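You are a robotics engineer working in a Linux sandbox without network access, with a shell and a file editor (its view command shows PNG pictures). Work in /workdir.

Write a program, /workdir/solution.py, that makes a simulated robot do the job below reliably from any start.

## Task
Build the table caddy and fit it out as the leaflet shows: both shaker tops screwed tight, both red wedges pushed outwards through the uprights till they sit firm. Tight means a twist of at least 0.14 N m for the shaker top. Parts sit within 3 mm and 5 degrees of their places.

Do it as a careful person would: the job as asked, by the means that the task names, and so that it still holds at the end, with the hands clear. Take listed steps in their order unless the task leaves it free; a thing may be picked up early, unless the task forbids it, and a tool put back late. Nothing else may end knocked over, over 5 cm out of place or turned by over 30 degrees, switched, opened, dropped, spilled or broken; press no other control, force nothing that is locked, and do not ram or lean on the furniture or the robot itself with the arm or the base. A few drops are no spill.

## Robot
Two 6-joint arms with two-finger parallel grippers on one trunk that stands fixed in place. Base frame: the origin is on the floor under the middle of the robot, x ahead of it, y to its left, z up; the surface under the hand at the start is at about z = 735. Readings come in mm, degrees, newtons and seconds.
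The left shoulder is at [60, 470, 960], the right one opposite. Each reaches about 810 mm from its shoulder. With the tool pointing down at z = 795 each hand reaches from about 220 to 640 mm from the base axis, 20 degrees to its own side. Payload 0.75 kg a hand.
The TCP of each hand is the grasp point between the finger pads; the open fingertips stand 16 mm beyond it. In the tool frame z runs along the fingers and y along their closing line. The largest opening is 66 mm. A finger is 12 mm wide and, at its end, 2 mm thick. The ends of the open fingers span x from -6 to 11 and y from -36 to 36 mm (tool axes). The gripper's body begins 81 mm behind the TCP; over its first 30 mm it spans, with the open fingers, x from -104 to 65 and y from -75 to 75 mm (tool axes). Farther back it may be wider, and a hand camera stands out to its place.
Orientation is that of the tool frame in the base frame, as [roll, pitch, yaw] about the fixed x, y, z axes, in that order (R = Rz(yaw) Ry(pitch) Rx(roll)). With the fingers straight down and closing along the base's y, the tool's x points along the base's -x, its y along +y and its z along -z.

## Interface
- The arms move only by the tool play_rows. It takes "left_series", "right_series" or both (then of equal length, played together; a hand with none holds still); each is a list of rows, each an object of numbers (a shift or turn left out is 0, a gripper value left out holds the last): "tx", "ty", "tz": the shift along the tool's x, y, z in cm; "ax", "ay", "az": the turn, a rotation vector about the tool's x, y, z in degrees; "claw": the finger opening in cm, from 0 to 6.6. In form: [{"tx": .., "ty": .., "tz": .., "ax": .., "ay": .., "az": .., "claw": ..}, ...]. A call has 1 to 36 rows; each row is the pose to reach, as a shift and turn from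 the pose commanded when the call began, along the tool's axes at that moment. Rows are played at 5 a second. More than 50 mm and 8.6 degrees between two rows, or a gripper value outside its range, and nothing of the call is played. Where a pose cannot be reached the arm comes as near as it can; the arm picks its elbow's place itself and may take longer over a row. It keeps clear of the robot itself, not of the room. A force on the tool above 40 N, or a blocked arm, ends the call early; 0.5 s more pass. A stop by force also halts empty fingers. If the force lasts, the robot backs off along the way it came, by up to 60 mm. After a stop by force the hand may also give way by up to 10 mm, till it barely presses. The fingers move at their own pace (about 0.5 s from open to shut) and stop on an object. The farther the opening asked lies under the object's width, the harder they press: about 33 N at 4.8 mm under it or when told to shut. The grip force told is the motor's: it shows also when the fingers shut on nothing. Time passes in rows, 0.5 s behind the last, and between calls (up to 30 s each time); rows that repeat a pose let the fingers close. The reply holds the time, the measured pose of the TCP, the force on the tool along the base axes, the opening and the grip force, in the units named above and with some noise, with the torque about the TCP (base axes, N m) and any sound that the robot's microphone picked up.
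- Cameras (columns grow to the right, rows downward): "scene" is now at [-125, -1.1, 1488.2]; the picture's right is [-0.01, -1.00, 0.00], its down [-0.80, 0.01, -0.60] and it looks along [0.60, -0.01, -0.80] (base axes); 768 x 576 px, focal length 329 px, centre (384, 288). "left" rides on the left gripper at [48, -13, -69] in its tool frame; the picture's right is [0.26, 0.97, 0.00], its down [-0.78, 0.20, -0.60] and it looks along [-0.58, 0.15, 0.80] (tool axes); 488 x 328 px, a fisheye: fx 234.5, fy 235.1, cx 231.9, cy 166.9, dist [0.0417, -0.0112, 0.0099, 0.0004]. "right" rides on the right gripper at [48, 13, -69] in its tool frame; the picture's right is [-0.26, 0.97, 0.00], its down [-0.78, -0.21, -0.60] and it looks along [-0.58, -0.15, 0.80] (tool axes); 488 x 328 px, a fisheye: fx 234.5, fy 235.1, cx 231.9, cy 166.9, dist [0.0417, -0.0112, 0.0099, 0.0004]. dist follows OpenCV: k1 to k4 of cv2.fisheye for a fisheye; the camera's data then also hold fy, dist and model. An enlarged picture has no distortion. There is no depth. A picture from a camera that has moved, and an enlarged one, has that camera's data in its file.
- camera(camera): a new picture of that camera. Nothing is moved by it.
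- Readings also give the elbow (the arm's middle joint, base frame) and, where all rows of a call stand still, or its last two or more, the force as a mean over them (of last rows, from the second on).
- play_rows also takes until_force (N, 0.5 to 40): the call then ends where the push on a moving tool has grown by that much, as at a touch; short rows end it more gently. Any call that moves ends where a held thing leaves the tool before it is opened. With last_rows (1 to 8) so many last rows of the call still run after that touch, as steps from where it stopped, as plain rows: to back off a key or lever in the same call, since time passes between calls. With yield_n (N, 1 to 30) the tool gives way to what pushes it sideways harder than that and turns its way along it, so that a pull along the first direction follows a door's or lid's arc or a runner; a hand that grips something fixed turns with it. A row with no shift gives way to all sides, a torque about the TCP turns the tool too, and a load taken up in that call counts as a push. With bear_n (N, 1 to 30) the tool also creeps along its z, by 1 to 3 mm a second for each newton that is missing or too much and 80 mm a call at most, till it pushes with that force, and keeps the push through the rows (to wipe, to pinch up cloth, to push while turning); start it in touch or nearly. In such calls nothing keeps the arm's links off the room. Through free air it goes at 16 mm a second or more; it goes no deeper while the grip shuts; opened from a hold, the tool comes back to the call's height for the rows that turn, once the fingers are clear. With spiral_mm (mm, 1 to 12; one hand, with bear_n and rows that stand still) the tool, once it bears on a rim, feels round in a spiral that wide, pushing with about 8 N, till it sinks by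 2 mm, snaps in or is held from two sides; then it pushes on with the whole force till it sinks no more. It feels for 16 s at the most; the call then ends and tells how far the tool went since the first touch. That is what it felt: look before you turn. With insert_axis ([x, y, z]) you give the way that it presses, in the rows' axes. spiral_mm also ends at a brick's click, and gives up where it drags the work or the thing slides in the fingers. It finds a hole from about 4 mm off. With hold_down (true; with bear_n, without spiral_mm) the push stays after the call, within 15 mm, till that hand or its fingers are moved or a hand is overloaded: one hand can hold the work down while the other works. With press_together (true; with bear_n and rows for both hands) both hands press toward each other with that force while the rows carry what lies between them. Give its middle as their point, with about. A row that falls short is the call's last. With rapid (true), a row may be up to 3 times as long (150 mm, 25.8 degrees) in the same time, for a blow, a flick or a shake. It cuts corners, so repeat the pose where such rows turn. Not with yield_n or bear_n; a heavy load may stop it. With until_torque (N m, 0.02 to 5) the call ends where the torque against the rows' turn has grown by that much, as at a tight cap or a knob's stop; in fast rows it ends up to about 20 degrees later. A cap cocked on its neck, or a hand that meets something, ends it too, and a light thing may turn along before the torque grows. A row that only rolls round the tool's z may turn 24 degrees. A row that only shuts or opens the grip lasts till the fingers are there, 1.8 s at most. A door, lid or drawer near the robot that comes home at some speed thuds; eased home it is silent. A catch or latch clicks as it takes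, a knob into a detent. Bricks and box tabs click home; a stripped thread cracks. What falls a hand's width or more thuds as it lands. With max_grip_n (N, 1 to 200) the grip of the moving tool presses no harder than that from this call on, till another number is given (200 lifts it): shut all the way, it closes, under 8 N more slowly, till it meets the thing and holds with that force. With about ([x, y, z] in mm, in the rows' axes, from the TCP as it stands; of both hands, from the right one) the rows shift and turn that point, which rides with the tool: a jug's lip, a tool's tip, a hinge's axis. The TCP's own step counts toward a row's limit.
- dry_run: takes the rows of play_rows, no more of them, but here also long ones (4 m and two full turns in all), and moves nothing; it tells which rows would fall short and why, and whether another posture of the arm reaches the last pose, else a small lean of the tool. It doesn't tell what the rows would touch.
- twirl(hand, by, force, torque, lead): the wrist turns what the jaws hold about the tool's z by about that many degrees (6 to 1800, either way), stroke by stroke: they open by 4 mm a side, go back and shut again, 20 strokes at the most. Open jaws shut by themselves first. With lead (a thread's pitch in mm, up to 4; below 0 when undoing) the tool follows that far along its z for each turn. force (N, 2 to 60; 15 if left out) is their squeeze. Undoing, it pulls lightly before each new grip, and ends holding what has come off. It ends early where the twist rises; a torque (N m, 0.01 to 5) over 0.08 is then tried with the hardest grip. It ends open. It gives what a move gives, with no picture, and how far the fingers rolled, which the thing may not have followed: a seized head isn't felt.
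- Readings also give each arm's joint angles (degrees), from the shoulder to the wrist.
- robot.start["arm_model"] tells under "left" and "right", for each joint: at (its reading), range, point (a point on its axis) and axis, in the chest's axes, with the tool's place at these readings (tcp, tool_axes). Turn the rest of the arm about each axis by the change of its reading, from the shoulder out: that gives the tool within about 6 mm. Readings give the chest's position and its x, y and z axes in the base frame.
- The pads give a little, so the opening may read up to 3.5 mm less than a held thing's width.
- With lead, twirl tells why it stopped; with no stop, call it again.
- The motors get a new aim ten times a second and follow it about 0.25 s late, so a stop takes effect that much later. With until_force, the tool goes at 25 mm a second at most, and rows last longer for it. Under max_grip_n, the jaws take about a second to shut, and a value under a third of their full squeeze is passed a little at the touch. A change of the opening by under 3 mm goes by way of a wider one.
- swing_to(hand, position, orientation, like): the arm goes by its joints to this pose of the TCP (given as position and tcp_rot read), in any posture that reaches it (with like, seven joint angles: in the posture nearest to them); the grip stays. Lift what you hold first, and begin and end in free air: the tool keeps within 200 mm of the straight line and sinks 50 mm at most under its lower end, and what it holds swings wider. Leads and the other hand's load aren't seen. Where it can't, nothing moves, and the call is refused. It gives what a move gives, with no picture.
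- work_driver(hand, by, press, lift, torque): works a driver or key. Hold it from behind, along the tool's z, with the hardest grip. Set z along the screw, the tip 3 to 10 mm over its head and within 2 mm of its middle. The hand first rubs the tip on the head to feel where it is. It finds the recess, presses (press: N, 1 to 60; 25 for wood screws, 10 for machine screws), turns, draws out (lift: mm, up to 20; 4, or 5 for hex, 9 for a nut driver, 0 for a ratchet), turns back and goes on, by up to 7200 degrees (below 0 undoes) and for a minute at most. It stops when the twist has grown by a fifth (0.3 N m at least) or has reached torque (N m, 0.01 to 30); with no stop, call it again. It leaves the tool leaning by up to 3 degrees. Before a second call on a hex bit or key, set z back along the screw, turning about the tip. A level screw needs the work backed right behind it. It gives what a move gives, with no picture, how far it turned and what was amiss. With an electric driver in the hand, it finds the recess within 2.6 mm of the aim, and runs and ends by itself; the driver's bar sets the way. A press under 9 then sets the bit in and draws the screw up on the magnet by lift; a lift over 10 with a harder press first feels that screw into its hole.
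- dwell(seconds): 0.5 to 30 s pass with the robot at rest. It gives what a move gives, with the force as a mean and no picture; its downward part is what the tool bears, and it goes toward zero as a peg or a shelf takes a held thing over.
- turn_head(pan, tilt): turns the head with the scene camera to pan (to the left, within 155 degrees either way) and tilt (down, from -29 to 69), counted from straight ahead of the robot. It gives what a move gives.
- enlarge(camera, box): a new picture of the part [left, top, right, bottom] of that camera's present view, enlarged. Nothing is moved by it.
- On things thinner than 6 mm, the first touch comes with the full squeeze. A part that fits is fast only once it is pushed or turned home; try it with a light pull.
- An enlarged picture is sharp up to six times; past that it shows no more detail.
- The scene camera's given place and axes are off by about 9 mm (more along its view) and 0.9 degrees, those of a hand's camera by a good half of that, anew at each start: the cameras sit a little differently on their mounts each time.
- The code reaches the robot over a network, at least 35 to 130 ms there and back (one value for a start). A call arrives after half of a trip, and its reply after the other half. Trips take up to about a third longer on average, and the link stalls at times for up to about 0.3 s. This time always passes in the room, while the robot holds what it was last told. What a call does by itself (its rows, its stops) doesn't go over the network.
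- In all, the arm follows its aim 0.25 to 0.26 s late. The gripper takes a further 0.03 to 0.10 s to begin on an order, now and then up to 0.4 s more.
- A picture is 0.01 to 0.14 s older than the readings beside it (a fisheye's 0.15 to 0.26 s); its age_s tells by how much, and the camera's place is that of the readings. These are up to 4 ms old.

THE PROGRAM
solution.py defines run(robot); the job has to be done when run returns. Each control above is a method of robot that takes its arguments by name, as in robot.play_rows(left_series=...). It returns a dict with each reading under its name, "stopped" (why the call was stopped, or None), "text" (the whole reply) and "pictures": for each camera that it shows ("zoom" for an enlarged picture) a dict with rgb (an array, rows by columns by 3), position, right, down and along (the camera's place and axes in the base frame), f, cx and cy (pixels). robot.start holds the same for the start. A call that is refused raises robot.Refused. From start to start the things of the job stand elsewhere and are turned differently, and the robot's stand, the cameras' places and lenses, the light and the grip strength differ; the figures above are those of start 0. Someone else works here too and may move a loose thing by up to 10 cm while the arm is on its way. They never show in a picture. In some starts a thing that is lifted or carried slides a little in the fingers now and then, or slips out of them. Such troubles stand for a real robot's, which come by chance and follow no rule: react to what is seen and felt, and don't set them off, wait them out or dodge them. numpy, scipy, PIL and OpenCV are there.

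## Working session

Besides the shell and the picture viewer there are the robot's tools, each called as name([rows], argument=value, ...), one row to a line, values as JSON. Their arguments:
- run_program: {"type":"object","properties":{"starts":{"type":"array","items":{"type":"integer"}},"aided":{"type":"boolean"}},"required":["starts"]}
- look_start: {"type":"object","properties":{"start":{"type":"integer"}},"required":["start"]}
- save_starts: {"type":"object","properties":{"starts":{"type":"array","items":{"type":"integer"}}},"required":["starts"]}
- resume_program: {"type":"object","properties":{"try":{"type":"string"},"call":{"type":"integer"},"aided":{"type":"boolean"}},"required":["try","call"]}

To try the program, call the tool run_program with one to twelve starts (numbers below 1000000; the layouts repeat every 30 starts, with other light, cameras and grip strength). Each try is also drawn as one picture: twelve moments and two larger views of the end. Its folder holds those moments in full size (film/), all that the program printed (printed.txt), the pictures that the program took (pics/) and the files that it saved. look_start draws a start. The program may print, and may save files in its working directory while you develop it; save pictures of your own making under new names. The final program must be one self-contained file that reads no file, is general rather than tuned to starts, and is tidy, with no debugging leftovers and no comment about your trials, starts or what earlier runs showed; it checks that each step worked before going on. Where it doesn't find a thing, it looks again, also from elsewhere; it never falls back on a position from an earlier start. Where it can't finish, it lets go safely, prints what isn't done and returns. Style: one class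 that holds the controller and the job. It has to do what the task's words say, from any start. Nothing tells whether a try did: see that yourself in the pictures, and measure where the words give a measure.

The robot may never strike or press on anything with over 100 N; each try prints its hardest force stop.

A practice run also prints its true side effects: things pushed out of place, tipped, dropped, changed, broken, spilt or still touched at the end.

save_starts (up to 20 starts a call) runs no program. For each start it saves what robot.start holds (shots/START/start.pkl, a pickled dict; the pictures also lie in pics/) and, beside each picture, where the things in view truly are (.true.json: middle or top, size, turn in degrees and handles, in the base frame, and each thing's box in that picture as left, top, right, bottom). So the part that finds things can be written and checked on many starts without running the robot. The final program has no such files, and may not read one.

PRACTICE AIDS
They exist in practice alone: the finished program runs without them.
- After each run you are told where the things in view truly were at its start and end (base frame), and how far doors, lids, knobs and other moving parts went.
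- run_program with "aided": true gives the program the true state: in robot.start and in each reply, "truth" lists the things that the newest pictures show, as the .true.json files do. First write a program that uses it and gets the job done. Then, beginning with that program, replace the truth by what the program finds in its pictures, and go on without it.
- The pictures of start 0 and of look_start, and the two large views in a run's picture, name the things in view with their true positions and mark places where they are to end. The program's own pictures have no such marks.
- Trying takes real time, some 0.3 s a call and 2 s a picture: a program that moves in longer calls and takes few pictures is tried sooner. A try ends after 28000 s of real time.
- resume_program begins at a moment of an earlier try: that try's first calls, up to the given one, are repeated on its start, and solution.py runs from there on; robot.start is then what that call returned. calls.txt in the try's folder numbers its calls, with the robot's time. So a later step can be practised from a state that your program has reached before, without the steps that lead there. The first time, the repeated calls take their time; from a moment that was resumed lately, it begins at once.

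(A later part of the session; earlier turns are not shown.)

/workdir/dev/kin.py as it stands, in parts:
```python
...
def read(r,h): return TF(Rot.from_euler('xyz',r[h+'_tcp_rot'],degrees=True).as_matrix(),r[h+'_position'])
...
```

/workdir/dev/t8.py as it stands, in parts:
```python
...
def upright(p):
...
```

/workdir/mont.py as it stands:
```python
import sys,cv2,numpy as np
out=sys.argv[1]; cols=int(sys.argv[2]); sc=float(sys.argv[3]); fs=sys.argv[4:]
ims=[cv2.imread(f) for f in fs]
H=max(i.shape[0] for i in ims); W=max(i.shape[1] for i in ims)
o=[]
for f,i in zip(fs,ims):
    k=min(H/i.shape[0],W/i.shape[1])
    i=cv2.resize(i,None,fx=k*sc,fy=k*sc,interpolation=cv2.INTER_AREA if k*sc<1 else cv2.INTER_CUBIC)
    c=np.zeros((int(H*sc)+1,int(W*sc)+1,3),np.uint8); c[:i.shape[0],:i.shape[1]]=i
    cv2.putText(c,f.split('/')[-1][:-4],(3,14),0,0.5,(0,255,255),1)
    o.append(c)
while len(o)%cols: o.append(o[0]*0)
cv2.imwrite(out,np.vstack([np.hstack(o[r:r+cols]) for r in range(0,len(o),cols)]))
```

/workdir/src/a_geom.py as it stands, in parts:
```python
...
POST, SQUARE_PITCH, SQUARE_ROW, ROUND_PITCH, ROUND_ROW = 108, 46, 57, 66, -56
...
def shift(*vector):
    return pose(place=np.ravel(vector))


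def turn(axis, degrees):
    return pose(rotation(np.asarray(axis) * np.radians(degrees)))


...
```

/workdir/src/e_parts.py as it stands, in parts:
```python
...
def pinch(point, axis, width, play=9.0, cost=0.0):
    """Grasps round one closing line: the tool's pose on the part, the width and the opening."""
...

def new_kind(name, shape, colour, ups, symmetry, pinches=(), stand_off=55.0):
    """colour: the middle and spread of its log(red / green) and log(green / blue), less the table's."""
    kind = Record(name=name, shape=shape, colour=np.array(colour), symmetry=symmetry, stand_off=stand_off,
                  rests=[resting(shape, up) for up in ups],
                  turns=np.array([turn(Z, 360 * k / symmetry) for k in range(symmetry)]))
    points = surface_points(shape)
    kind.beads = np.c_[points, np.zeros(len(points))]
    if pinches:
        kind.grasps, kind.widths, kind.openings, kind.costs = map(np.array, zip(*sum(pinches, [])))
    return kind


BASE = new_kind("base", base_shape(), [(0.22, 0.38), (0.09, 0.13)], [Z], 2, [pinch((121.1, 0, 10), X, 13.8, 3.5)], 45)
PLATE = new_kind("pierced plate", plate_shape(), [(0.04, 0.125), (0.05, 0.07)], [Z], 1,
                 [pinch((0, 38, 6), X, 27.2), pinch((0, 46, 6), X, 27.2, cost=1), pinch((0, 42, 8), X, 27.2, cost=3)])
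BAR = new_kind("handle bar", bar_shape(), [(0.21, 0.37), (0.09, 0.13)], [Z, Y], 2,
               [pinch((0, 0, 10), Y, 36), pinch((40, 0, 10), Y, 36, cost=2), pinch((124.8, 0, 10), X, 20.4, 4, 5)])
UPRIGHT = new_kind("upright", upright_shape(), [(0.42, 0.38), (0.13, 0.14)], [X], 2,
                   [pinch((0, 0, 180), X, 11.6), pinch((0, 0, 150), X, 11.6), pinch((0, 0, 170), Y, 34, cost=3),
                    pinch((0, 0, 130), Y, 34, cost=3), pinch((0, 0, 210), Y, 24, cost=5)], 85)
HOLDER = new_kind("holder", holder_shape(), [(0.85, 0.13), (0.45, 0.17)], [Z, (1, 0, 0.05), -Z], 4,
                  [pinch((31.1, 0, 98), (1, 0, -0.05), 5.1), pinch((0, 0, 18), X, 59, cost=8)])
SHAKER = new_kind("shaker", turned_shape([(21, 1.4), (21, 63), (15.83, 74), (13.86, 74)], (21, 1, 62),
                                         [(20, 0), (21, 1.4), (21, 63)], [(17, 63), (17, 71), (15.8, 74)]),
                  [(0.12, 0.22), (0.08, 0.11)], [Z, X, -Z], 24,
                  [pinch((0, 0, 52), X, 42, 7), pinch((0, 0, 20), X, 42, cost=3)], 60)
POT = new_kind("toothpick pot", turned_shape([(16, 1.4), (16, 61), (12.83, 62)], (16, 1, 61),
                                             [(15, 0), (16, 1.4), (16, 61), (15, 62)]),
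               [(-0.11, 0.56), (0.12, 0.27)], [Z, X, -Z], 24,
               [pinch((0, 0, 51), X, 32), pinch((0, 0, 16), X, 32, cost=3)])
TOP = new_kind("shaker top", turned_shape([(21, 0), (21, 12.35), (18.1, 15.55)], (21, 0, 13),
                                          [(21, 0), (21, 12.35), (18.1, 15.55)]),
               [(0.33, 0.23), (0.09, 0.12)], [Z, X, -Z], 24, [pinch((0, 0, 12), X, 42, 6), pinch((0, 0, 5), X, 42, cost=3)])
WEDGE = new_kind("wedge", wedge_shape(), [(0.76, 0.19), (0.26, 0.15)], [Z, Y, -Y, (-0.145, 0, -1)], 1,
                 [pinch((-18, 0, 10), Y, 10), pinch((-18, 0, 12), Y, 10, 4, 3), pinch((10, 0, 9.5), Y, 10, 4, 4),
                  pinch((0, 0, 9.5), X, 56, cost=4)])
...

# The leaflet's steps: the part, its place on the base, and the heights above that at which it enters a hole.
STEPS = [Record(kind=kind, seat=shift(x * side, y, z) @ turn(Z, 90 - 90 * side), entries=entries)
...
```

```bash
cd /workdir && cat > solution.py <<'E'
def run(robot):
    for u,v in ((568,428),(318,425),(638,315)):
        x=(u-321.3)/1353.4*317.2+384; y=(v-521)/1353.4*317.2+288
        r=robot.enlarge(camera='scene',box=[x-24,y-18,x+24,y+18]); print(r['text'][:200])
E
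```

```text
(no output)
```

resume_program(try="005_start4", call=4)

```text
start 4: the program ran to its end; ended at 6 s after 3 calls; force stops 0; side effects: none; picture: runs/026_start4/film.png
truly, at the start (base frame, mm): caddy base middle [533.0, -81.0, 743.0], turned 84.0 degrees; pierced plate middle [515.0, 250.0, 755.0], turned -90.0 degrees; handle bar middle [349.0, -80.0, 742.0], turned -83.0 degrees; dark upright middle [570.0, -260.0, 852.0], turned -90.0 degrees; red wedge middle [510.0, -290.0, 743.0], turned -105.0 degrees; lacquered holder middle [324.0, 115.0, 794.0], turned 89.0 degrees; spice shaker middle [406.0, -325.0, 772.0], turned -173.0 degrees; dark upright middle [570.0, -340.0, 852.0], turned -90.0 degrees; red wedge middle [474.0, -467.0, 743.0], turned -64.0 degrees; lacquered holder middle [343.0, 282.0, 794.0], turned 60.0 degrees; spice shaker middle [486.0, -382.0, 772.0], turned -29.0 degrees; toothpick pot middle [339.0, -299.0, 766.0], turned 14.0 degrees; shaker top middle [327.0, -386.0, 743.0], turned -41.0 degrees; shaker top middle [630.0, -469.0, 743.0], turned -104.0 degrees
truly, at the end (base frame, mm): caddy base middle [533.0, -81.0, 743.0], turned 84.0 degrees; pierced plate middle [515.0, 250.0, 755.0], turned -90.0 degrees; handle bar middle [349.0, -80.0, 742.0], turned -83.0 degrees; dark upright middle [570.0, -260.0, 852.0], turned -90.0 degrees; red wedge middle [510.0, -290.0, 743.0], turned -105.0 degrees; lacquered holder middle [324.0, 115.0, 794.0], turned 89.0 degrees; spice shaker middle [406.0, -325.0, 772.0], turned -173.0 degrees; dark upright middle [570.0, -340.0, 852.0], turned -90.0 degrees; red wedge middle [474.0, -467.0, 743.0], turned -64.0 degrees; lacquered holder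 middle [343.0, 282.0, 794.0], turned 60.0 degrees; spice shaker middle [486.0, -382.0, 772.0], turned -29.0 degrees; toothpick pot middle [339.0, -299.0, 766.0], turned 14.0 degrees; shaker top middle [327.0, -386.0, 743.0], turned -41.0 degrees; shaker top middle [630.0, -469.0, 743.0], turned -104.0 degrees
16.00 times; it has an f, cx and cy of its own
16.00 times; it has an f, cx and cy of its own
16.00 times; it has an f, cx and cy of its own
```

```bash
cd /workdir && ls runs/026_start4/pics; python3 mont.py pics/m.png 2 1 $(ls runs/026_start4/pics/*zoom.png | head -2)
```

```text
005_scene.json
005_scene.png
006_zoom.json
006_zoom.png
007_zoom.json
007_zoom.png
008_zoom.json
008_zoom.png
```

View /workdir/pics/m.png

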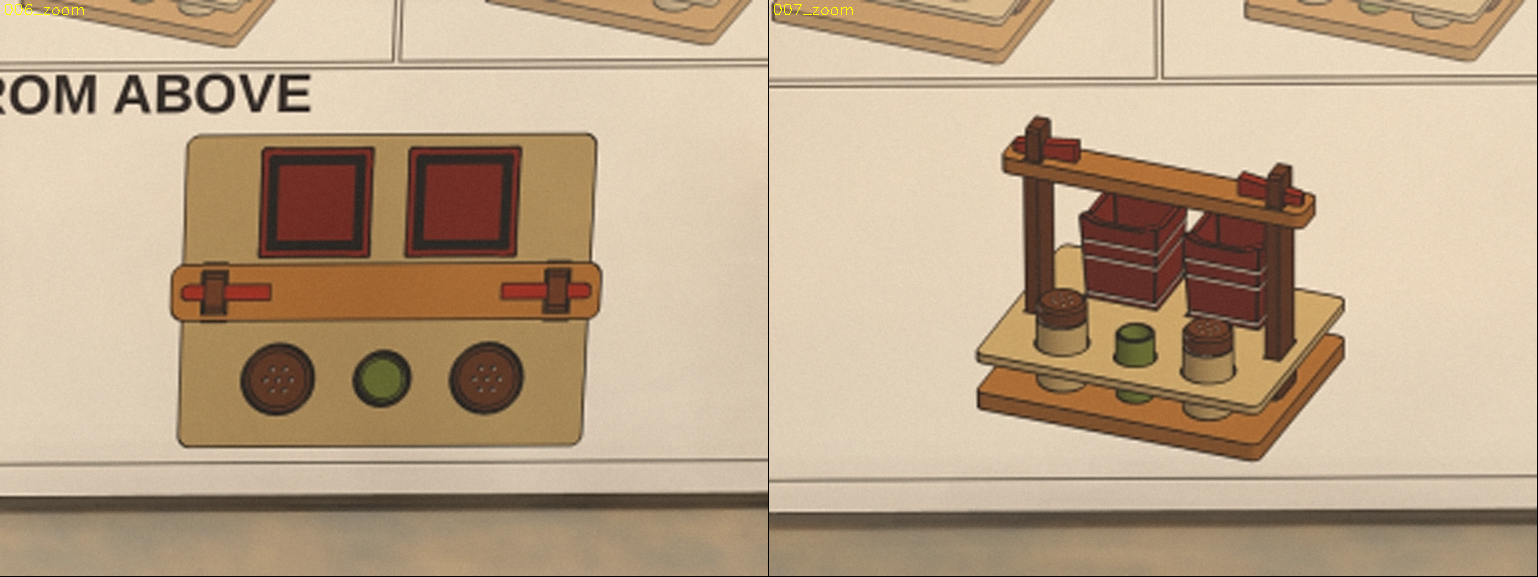

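```bash
cd /workdir && sed -n '710,716p' runs/025_start0/calls.txt; cat > solution.py <<'E'
def run(robot):
    def tr():
        T=robot.camera(camera='scene').get('truth') or []
        return [(t['name'][-5:],t['centre'][1],t['foot_top_z'][0],t['tilt']) for t in T if t['centre'][2]>800 and t['name'][-3:] in ('dge','ght','bar')]
    for o in (54,50.5,47,43.9,40.8,37.7,34.6):
        for k in range(2):
            r=robot.play_rows(left_series=[{'claw':o/10}]*4); print(o,r['left_gripper_width'],r['left_grasp_force'],r['left_ft_force'],tr() if k else '', 'sound' in r['text'])
    robot.play_rows(left_series=[{'claw':6.6}]*4); print(tr())
    for k in range(5):
        robot.dwell(seconds=20); print(tr())
    for o in (50.5,47,43.9,40.8,37.7,34.6):
        r=robot.play_rows(left_series=[{'claw':o/10}]*4); print(o,r['left_gripper_width'],r['left_grasp_force'],r['left_ft_force'])
    print(tr())
E
```

```text
710 1165.9 s play_rows
711 1167.1 s play_rows
712 1168.3 s play_rows
713 1169.5 s play_rows
714 1175.5 s play_rows
715 1175.6 s enlarge
716 1175.8 s enlarge
```

```bash
cd /workdir && cat solution.py && ls runs | tail -3
```

```text
def run(robot):
    def tr():
        T=robot.camera(camera='scene').get('truth') or []
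        return [(t['name'][-5:],t['centre'][1],t['foot_top_z'][0],t['tilt']) for t in T if t['centre'][2]>800 and t['name'][-3:] in ('dge','ght','bar')]
    for o in (54,50.5,47,43.9,40.8,37.7,34.6):
        for k in range(2):
            r=robot.play_rows(left_series=[{'claw':o/10}]*4); print(o,r['left_gripper_width'],r['left_grasp_force'],r['left_ft_force'],tr() if k else '', 'sound' in r['text'])
    robot.play_rows(left_series=[{'claw':6.6}]*4); print(tr())
    for k in range(5):
        robot.dwell(seconds=20); print(tr())
    for o in (50.5,47,43.9,40.8,37.7,34.6):
        r=robot.play_rows(left_series=[{'claw':o/10}]*4); print(o,r['left_gripper_width'],r['left_grasp_force'],r['left_ft_force'])
    print(tr())
024_start0
025_start0
026_start4
```

resume_program(try="025_start0", call=713, aided=true)

```text
start 0: the program ran to its end; ended at 1304 s after 40 calls; force stops 0; side effects: tc post is still touched; picture: runs/027_start0/film.png
truly, at the start (base frame, mm): caddy base middle [587.0, -60.0, 743.0], turned -90.0 degrees; pierced plate middle [565.0, 250.0, 755.0], turned -90.0 degrees; handle bar middle [423.0, -51.0, 742.0], turned -91.0 degrees; dark upright middle [620.0, -260.0, 852.0], turned -90.0 degrees; red wedge middle [525.0, -382.0, 743.0], turned 33.0 degrees; lacquered holder middle [406.0, 280.0, 794.0], turned 86.0 degrees; spice shaker middle [628.0, -562.0, 772.0], turned -108.0 degrees; dark upright middle [620.0, -340.0, 852.0], turned -90.0 degrees; red wedge middle [406.0, -504.0, 743.0], turned -125.0 degrees; lacquered holder middle [399.0, 405.0, 794.0], turned 159.0 degrees; spice shaker middle [445.0, -294.0, 772.0], turned 180.0 degrees; toothpick pot middle [428.0, -437.0, 766.0], turned 24.0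 degrees; shaker top middle [526.0, -270.0, 743.0], turned 98.0 degrees; shaker top middle [369.0, -270.0, 743.0], turned -23.0 degrees
truly, at the end (base frame, mm): caddy base middle [408.0, -29.0, 743.0], turned -90.0 degrees; pierced plate middle [408.0, -28.0, 785.0], turned -90.0 degrees; handle bar middle [409.0, -28.0, 928.0], turned -90.0 degrees; dark upright middle [408.0, 80.0, 850.0], turned -90.0 degrees; red wedge middle [525.0, -382.0, 743.0], turned 33.0 degrees; lacquered holder middle [465.0, -74.0, 810.0], turned 0.0 degrees; spice shaker middle [352.0, -93.0, 788.0], turned 95.0 degrees; dark upright middle [409.0, -136.0, 850.0], turned 90.0 degrees; lacquered holder middle [465.0, 18.0, 810.0], turned 90.0 degrees; spice shaker middle [353.0, 39.0, 788.0], turned -145.0 degrees; toothpick pot middle [352.0, -27.0, 782.0], turned -26.0 degrees; shaker top middle [352.0, -93.0, 823.0], turned -120.0 degrees; shaker top middle [353.0, 39.0, 823.0], turned 162.0 degrees
54 54.0 0.0 [2.2, -3.2, -0.7]  False
54 54.0 0.0 [2.8, -3.1, 0.1] [('e bar', -29.0, 921.0, 0), ('right', 79.0, 736.0, 0), ('right', -137.0, 736.0, 0)] False
50.5 50.0 0.2 [0.6, 0.3, -1.8]  False
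50.5 50.0 0.0 [0.6, 0.3, -1.5] [('e bar', -29.0, 921.0, 0), ('right', 79.0, 736.0, 0), ('right', -137.0, 736.0, 0)] False
47 47.0 0.1 [6.7, -10.8, 1.0]  False
47 47.0 0.0 [6.4, -8.6, 0.5] [('e bar', -29.0, 921.0, 0), ('right', 80.0, 736.0, 0), ('right', -137.0, 736.0, 0)] False
43.9 44.1 0.5 [-3.2, 3.9, -2.9]  False
43.9 44.1 0.1 [-2.4, 3.7, -3.0] [('e bar', -27.0, 921.0, 0), ('right', 80.0, 736.0, 1), ('right', -136.0, 736.0, 0)] False
40.8 41.1 0.9 [6.1, -8.5, 2.0]  False
40.8 41.1 0.1 [5.5, -6.9, 1.4] [('e bar', -27.0, 921.0, 0), ('right', 80.0, 736.0, 1), ('right', -136.0, 736.0, 0)] False
37.7 39.6 4.8 [3.7, -5.1, 0.5]  False
37.7 39.4 3.8 [3.8, -4.9, -1.0] [('e bar', -28.0, 921.0, 0), ('right', 80.0, 736.0, 0), ('right', -136.0, 736.0, 0)] False
34.6 37.7 11.2 [6.7, -9.1, 3.3]  False
34.6 37.3 9.2 [6.4, -8.4, 2.1] [('e bar', -28.0, 921.0, 0), ('right', 79.0, 736.0, 0), ('right', -137.0, 736.0, 0)] False
[('e bar', -26.0, 921.0, 0), ('right', 80.0, 736.0, 1), ('right', -136.0, 736.0, 1)]
[('e bar', -26.0, 921.0, 0), ('right', 80.0, 736.0, 1), ('right', -136.0, 736.0, 1)]
[('e bar', -26.0, 921.0, 0), ('right', 80.0, 736.0, 1), ('right', -136.0, 736.0, 1)]
[('e bar', -26.0, 921.0, 0), ('right', 80.0, 736.0, 1), ('right', -136.0, 736.0, 1)]
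[('e bar', -26.0, 921.0, 0), ('right', 80.0, 736.0, 1), ('right', -136.0, 736.0, 1)]
[('e bar', -26.0, 921.0, 0), ('right', 80.0, 736.0, 1), ('right', -136.0, 736.0, 1)]
50.5 50.0 0.1 [1.2, -0.5, -0.8]
47 47.0 0.0 [0.0, -0.4, -1.4]
43.9 44.0 0.0 [-0.9, 1.5, -0.3]
40.8 41.0 0.0 [0.3, 1.1, -0.9]
37.7 38.0 0.1 [2.2, -1.0, -0.1]
34.6 35.0 0.1 [-1.8, 2.5, -1.9]
[('e bar', -28.0, 921.0, 0), ('right', 80.0, 736.0, 0), ('right', -136.0, 736.0, 0)]
```

View /workdir/runs/027_start0/film.png

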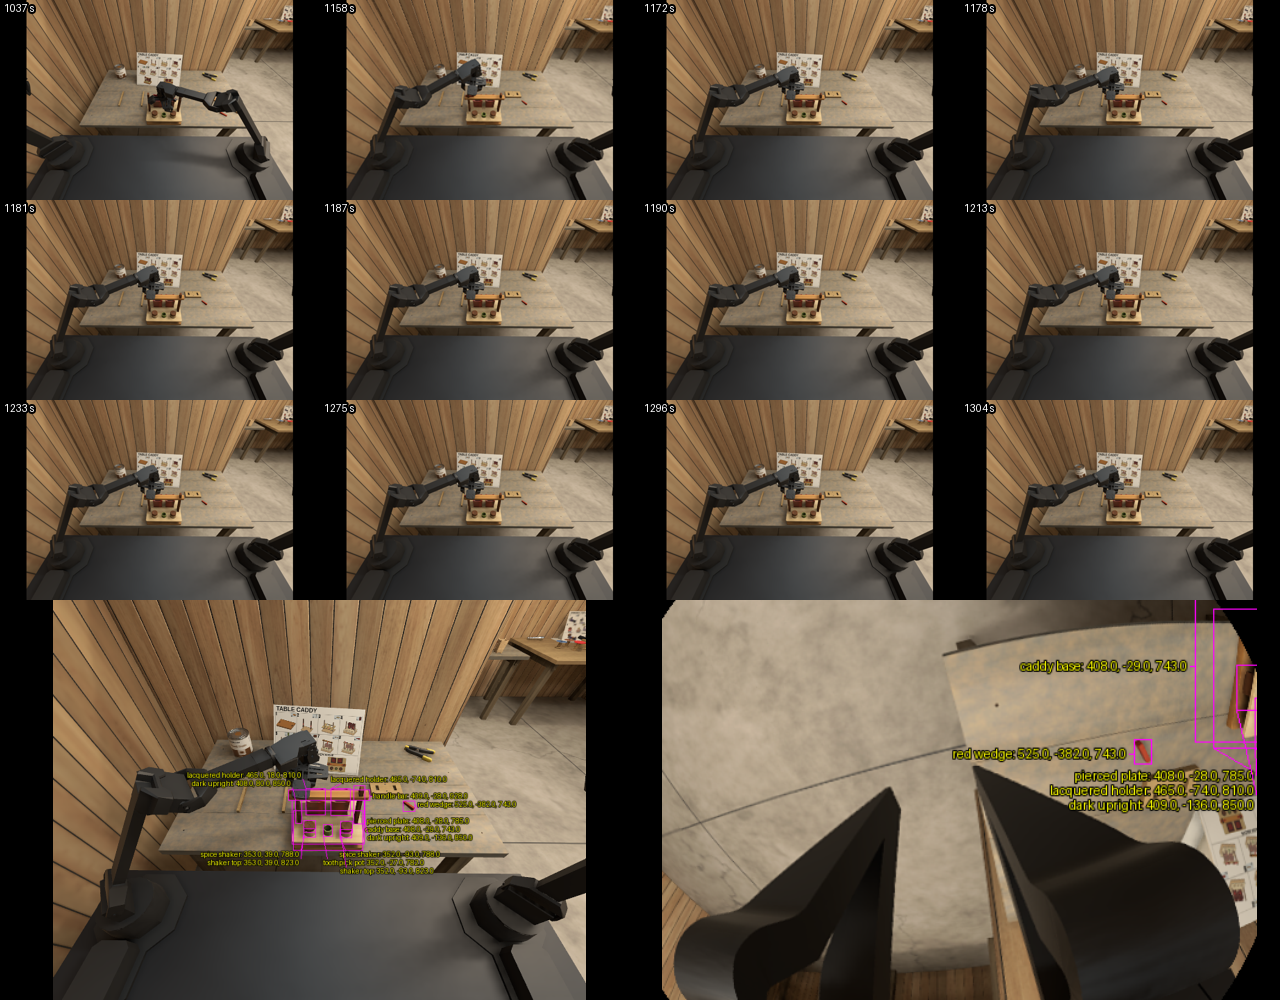

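```bash
cd /workdir && ls runs/027_start0/pics | head -80; tail -42 runs/027_start0/calls.txt
```

```text
775_scene.json
775_scene.png
778_scene.json
778_scene.png
781_scene.json
781_scene.png
784_scene.json
784_scene.png
787_scene.json
787_scene.png
790_scene.json
790_scene.png
793_scene.json
793_scene.png
795_scene.json
795_scene.png
797_scene.json
797_scene.png
799_scene.json
799_scene.png
801_scene.json
801_scene.png
803_scene.json
803_scene.png
805_scene.json
805_scene.png
812_scene.json
812_scene.png
712 1168.3 s play_rows
713 1169.5 s play_rows
714 1170.9 s play_rows
715 1172.3 s play_rows
716 1172.4 s camera
717 1173.8 s play_rows
718 1175.2 s play_rows
719 1175.3 s camera
720 1176.8 s play_rows
721 1178.2 s play_rows
722 1178.4 s camera
723 1179.8 s play_rows
724 1181.2 s play_rows
725 1181.3 s camera
726 1182.7 s play_rows
727 1184.1 s play_rows
728 1184.2 s camera
729 1185.7 s play_rows
730 1187.1 s play_rows
731 1187.2 s camera
732 1188.8 s play_rows
733 1190.2 s play_rows
734 1190.3 s camera
735 1191.9 s play_rows
736 1192.0 s camera
737 1212.6 s dwell
738 1212.7 s camera
739 1233.4 s dwell
740 1233.5 s camera
741 1254.1 s dwell
742 1254.2 s camera
743 1274.8 s dwell
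744 1274.9 s camera
745 1295.5 s dwell
746 1295.6 s camera
747 1297.2 s play_rows
748 1298.7 s play_rows
749 1300.1 s play_rows
750 1301.5 s play_rows
751 1302.9 s play_rows
752 1304.3 s play_rows
753 1304.4 s camera
```

```bash
cd /workdir
cat > solution.py <<'E'
def run(robot):
    def tr():
        r=robot.camera(camera='left'); T=r.get('truth') or []
        return [(t['name'][-5:],t['centre'],t['foot_top_z'][0],t['tilt']) for t in T if t['centre'][2]>800 and t['name'][-3:] in ('dge','ght','bar')]
    for o in (54,50.5,47,43.9,40.8,37.7,34.6):
        for k in range(2):
            r=robot.play_rows(left_series=[{'claw':o/10}]*4)
        print(o,r['left_gripper_width'],r['left_grasp_force'],r['left_position'],tr())
    r=robot.play_rows(left_series=[{'claw':6.6}]*4); print(r['left_position'],tr())
    for k in range(5):
        r=robot.dwell(seconds=20); print(r['left_position'],tr())
    for o in (50.5,47,43.9,40.8,37.7,34.6):
        r=robot.play_rows(left_series=[{'claw':o/10}]*4); print(o,r['left_gripper_width'],r['left_grasp_force'],r['left_position'])
    print(tr())
E
```

```text
(no output)
```

resume_program(try="025_start0", call=713, aided=true)

```text
start 0: the program ran to its end; ended at 1304 s after 40 calls; force stops 0; side effects: tc post is still touched; picture: runs/028_start0/film.png
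truly, at the start (base frame, mm): caddy base middle [587.0, -60.0, 743.0], turned -90.0 degrees; pierced plate middle [565.0, 250.0, 755.0], turned -90.0 degrees; handle bar middle [423.0, -51.0, 742.0], turned -91.0 degrees; dark upright middle [620.0, -260.0, 852.0], turned -90.0 degrees; red wedge middle [525.0, -382.0, 743.0], turned 33.0 degrees; lacquered holder middle [406.0, 280.0, 794.0], turned 86.0 degrees; spice shaker middle [628.0, -562.0, 772.0], turned -108.0 degrees; dark upright middle [620.0, -340.0, 852.0], turned -90.0 degrees; red wedge middle [406.0, -504.0, 743.0], turned -125.0 degrees; lacquered holder middle [399.0, 405.0, 794.0], turned 159.0 degrees; spice shaker middle [445.0, -294.0, 772.0], turned 180.0 degrees; toothpick pot middle [428.0, -437.0, 766.0], turned 24.0 degrees; shaker top middle [526.0, -270.0, 743.0], turned 98.0 degrees; shaker top middle [369.0, -270.0, 743.0], turned -23.0 degrees
truly, at the end (base frame, mm): caddy base middle [408.0, -29.0, 743.0], turned -90.0 degrees; pierced plate middle [408.0, -28.0, 785.0], turned -90.0 degrees; handle bar middle [409.0, -28.0, 928.0], turned -90.0 degrees; dark upright middle [408.0, 80.0, 850.0], turned -90.0 degrees; red wedge middle [525.0, -382.0, 743.0], turned 33.0 degrees; lacquered holder middle [465.0, -74.0, 810.0], turned 0.0 degrees; spice shaker middle [352.0, -93.0, 788.0], turned 95.0 degrees; dark upright middle [409.0, -136.0, 850.0], turned 90.0 degrees; red wedge middle [408.0, 77.0, 943.0], turned 89.0 degrees; lacquered holder middle [465.0, 18.0, 810.0], turned 90.0 degrees; spice shaker middle [353.0, 39.0, 788.0], turned -145.0 degrees; toothpick pot middle [352.0, -27.0, 782.0], turned -26.0 degrees; shaker top middle [352.0, -93.0, 823.0], turned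 -120.0 degrees; shaker top middle [353.0, 39.0, 823.0], turned 162.0 degrees
 ('right', [409.0, -137.0, 850.0], 736.0, 0), ('wedge', [408.0, 74.0, 944.0], 935.0, 0)]
43.9 44.1 0.0 [398.3, 62.7, 970.3] [('e bar', [409.0, -27.0, 928.0], 921.0, 0), ('right', [408.0, 80.0, 850.0], 736.0, 1), ('right', [409.0, -136.0, 850.0], 736.0, 0), ('wedge', [408.0, 76.0, 944.0], 935.0, 0)]
40.8 41.1 1.0 [398.3, 61.2, 969.3] [('e bar', [409.0, -27.0, 928.0], 921.0, 0), ('right', [408.0, 80.0, 850.0], 736.0, 1), ('right', [409.0, -136.0, 850.0], 736.0, 0), ('wedge', [408.0, 76.0, 944.0], 935.0, 0)]
37.7 39.4 3.7 [398.0, 61.2, 969.4] [('e bar', [408.0, -28.0, 929.0], 921.0, 0), ('right', [408.0, 80.0, 850.0], 736.0, 0), ('right', [409.0, -136.0, 850.0], 736.0, 0), ('wedge', [408.0, 76.0, 944.0], 935.0, 0)]
34.6 37.3 10.4 [398.1, 60.7, 969.6] [('e bar', [408.0, -28.0, 928.0], 921.0, 0), ('right', [408.0, 79.0, 850.0], 736.0, 0), ('right', [409.0, -137.0, 850.0], 736.0, 0), ('wedge', [408.0, 77.0, 943.0], 935.0, 0)]
[397.2, 62.5, 969.9] [('e bar', [409.0, -26.0, 928.0], 921.0, 0), ('right', [408.0, 80.0, 850.0], 736.0, 1), ('right', [409.0, -136.0, 850.0], 736.0, 1), ('wedge', [408.0, 78.0, 943.0], 935.0, 0)]
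[398.1, 62.0, 972.7] [('e bar', [409.0, -26.0, 928.0], 921.0, 0), ('right', [408.0, 80.0, 850.0], 736.0, 1), ('right', [409.0, -136.0, 850.0], 736.0, 1), ('wedge', [408.0, 78.0, 943.0], 935.0, 0)]
[398.3, 62.1, 973.8] [('e bar', [409.0, -26.0, 928.0], 921.0, 0), ('right', [408.0, 80.0, 850.0], 736.0, 1), ('right', [409.0, -136.0, 850.0], 736.0, 1), ('wedge', [408.0, 78.0, 943.0], 935.0, 0)]
[398.4, 62.2, 974.2] [('e bar', [409.0, -26.0, 928.0], 921.0, 0), ('right', [408.0, 80.0, 850.0], 736.0, 1), ('right', [409.0, -136.0, 850.0], 736.0, 1), ('wedge', [408.0, 78.0, 943.0], 935.0, 0)]
[398.5, 62.0, 974.4] [('e bar', [409.0, -26.0, 928.0], 921.0, 0), ('right', [408.0, 80.0, 850.0], 736.0, 1), ('right', [409.0, -136.0, 850.0], 736.0, 1), ('wedge', [408.0, 78.0, 943.0], 935.0, 0)]
[398.5, 62.1, 974.5] [('e bar', [409.0, -26.0, 928.0], 921.0, 0), ('right', [408.0, 80.0, 850.0], 736.0, 1), ('right', [409.0, -136.0, 850.0], 736.0, 1), ('wedge', [408.0, 78.0, 943.0], 935.0, 0)]
50.5 50.0 0.1 [398.7, 62.2, 974.5]
47 47.0 0.0 [398.2, 62.1, 972.1]
43.9 44.0 0.0 [397.9, 63.1, 972.4]
40.8 41.0 0.0 [397.9, 63.0, 972.5]
37.7 38.0 0.1 [398.3, 61.9, 972.6]
34.6 35.0 0.3 [398.4, 62.4, 972.8]
[('e bar', [409.0, -28.0, 928.0], 921.0, 0), ('right', [408.0, 80.0, 850.0], 736.0, 0), ('right', [409.0, -136.0, 850.0], 736.0, 0), ('wedge', [408.0, 77.0, 943.0], 935.0, 0)]
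```

```bash
cd /workdir && ls runs/028_start0/pics/*.png | tr '\n' ' '; python3 - <<'E'
import cv2,glob,numpy as np
f=sorted(glob.glob('runs/028_start0/pics/*left.png'))
ims=[cv2.resize(cv2.imread(f[i])[60:270,100:380],None,fx=2,fy=2,interpolation=cv2.INTER_CUBIC) for i in (0,4,6,7,12,13)]
cv2.imwrite('pics/m.png',np.vstack([np.hstack(ims[:3]),np.hstack(ims[3:])]))
E
```

```text
runs/028_start0/pics/776_left.png runs/028_start0/pics/779_left.png runs/028_start0/pics/782_left.png runs/028_start0/pics/785_left.png runs/028_start0/pics/788_left.png runs/028_start0/pics/791_left.png runs/028_start0/pics/794_left.png runs/028_start0/pics/796_left.png runs/028_start0/pics/798_left.png runs/028_start0/pics/801_left.png runs/028_start0/pics/803_left.png runs/028_start0/pics/805_left.png runs/028_start0/pics/807_left.png runs/028_start0/pics/815_left.png 
```

View /workdir/pics/m.png

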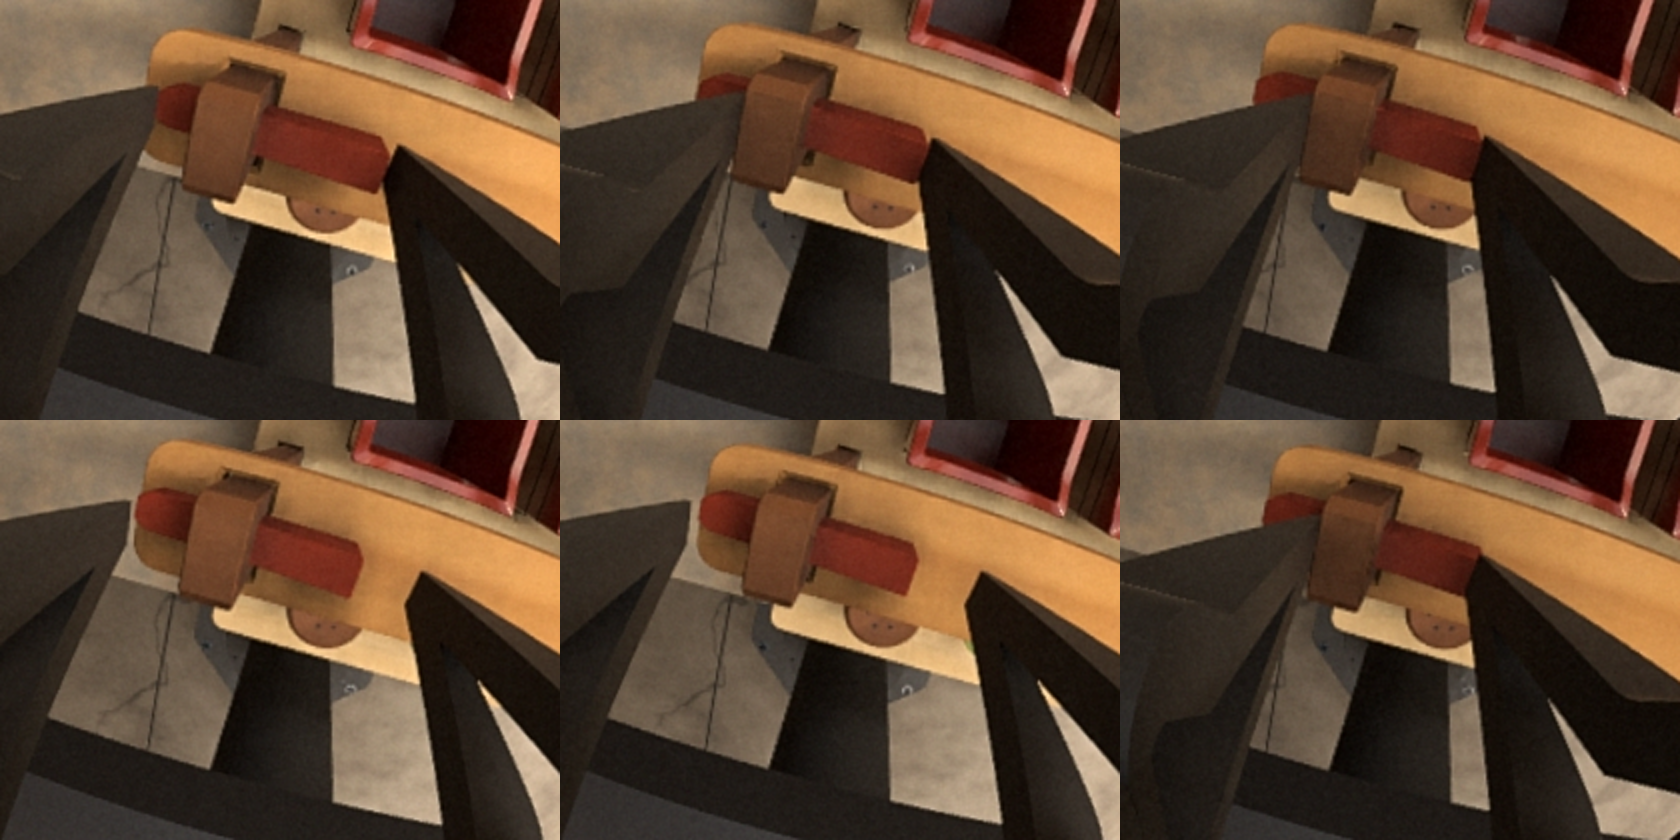

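```bash
cd /workdir && cp -r src /workdir/dev/src_v1
python3 - <<'E'
import re
p='src/e_parts.py'; s=open(p).read()
s=s.replace('''        kind.grasps, kind.widths, kind.openings, kind.costs = map(np.array, zip(*sum(pinches, [])))
''','''        kind.grasps = new_grasps(sum(pinches, []))
''').replace('''def new_kind(''','''def new_grasps(rows):
    return Record(**dict(zip(("holds", "widths", "openings", "costs"), map(np.array, zip(*rows)))))


def new_kind(''').replace('''    kind = Record(name=name''','''    kind = Record(name=name''')
s=s[:s.index("# The leaflet's steps")]+'''TOP_LOOSE, TOP_HOME, PITCH = 70.0, 64.4, 3.0

# Tool poses on a wedge in which one finger is behind its head and the other outside the upright.
SQUEEZES = new_grasps([(shift(-6.5, 0, 18) @ turn(Y, -10) @ hold, *rest) for hold, *rest in pinch((0, 0, 0), X, 42, 12)])


def new_steps(kind, x, y, z, guide, entries, way=Z, stop=-2):
    """A part goes to its seat on the base against the way. So far before the seat it enters its guide, and it stops."""
    return [Record(name=f"{word}{kind.name}", kind=kind, seat=shift(x * side, y, z) @ turn(Z, 90 - 90 * side),
                   guide=guide, entries=entries, way=np.array(way), stop=stop)
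            for word, side in ((("left ", -1), ("right ", 1)) if x else (("", 1),))]


# The leaflet, with the round holes to the robot.
STEPS = [*new_steps(UPRIGHT, POST, 0, 1, BASE, [15]),
         *new_steps(PLATE, 0, 0, 46, UPRIGHT, [183, 140]),
         *new_steps(HOLDER, SQUARE_PITCH, SQUARE_ROW, 16, PLATE, [38]),
         *new_steps(POT, 0, ROUND_ROW, 16, PLATE, [38]),
         *new_steps(SHAKER, ROUND_PITCH, ROUND_ROW, 16, PLATE, [38]),
         *new_steps(TOP, ROUND_PITCH, ROUND_ROW, 16 + TOP_LOOSE, SHAKER, [4]),
         *new_steps(BAR, 0, 0, 186, UPRIGHT, [43]),
         *new_steps(WEDGE, 100.5, 0, 200, UPRIGHT, [26], way=(-1, 0, 0.07), stop=2)]
'''
open(p,'w').write(s)
E
grep -n "Record" src/a_geom.py; sed -n 1,12p src/f_find.py
```

```text
9:from types import SimpleNamespace as Record
# ---------------------------------------------------------------- finding parts

def silhouettes(view, camera, bodies):
    """Which pixels the (shape, pose) pairs cover."""
    mask = np.zeros(view.size[::-1], np.uint8)
    for shape, place in bodies:
        for hull in shape.hulls:
            ahead = local(camera, apply(place, hull))
            if (ahead[:, 2] > 8).sum() > 2:
                pixels = np.clip(project(view, ahead[ahead[:, 2] > 8]), -9000, 9000)
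                cv2.fillConvexPoly(mask, cv2.convexHull(np.rint(pixels).astype(np.int32)), 1)
    return mask > 0
```

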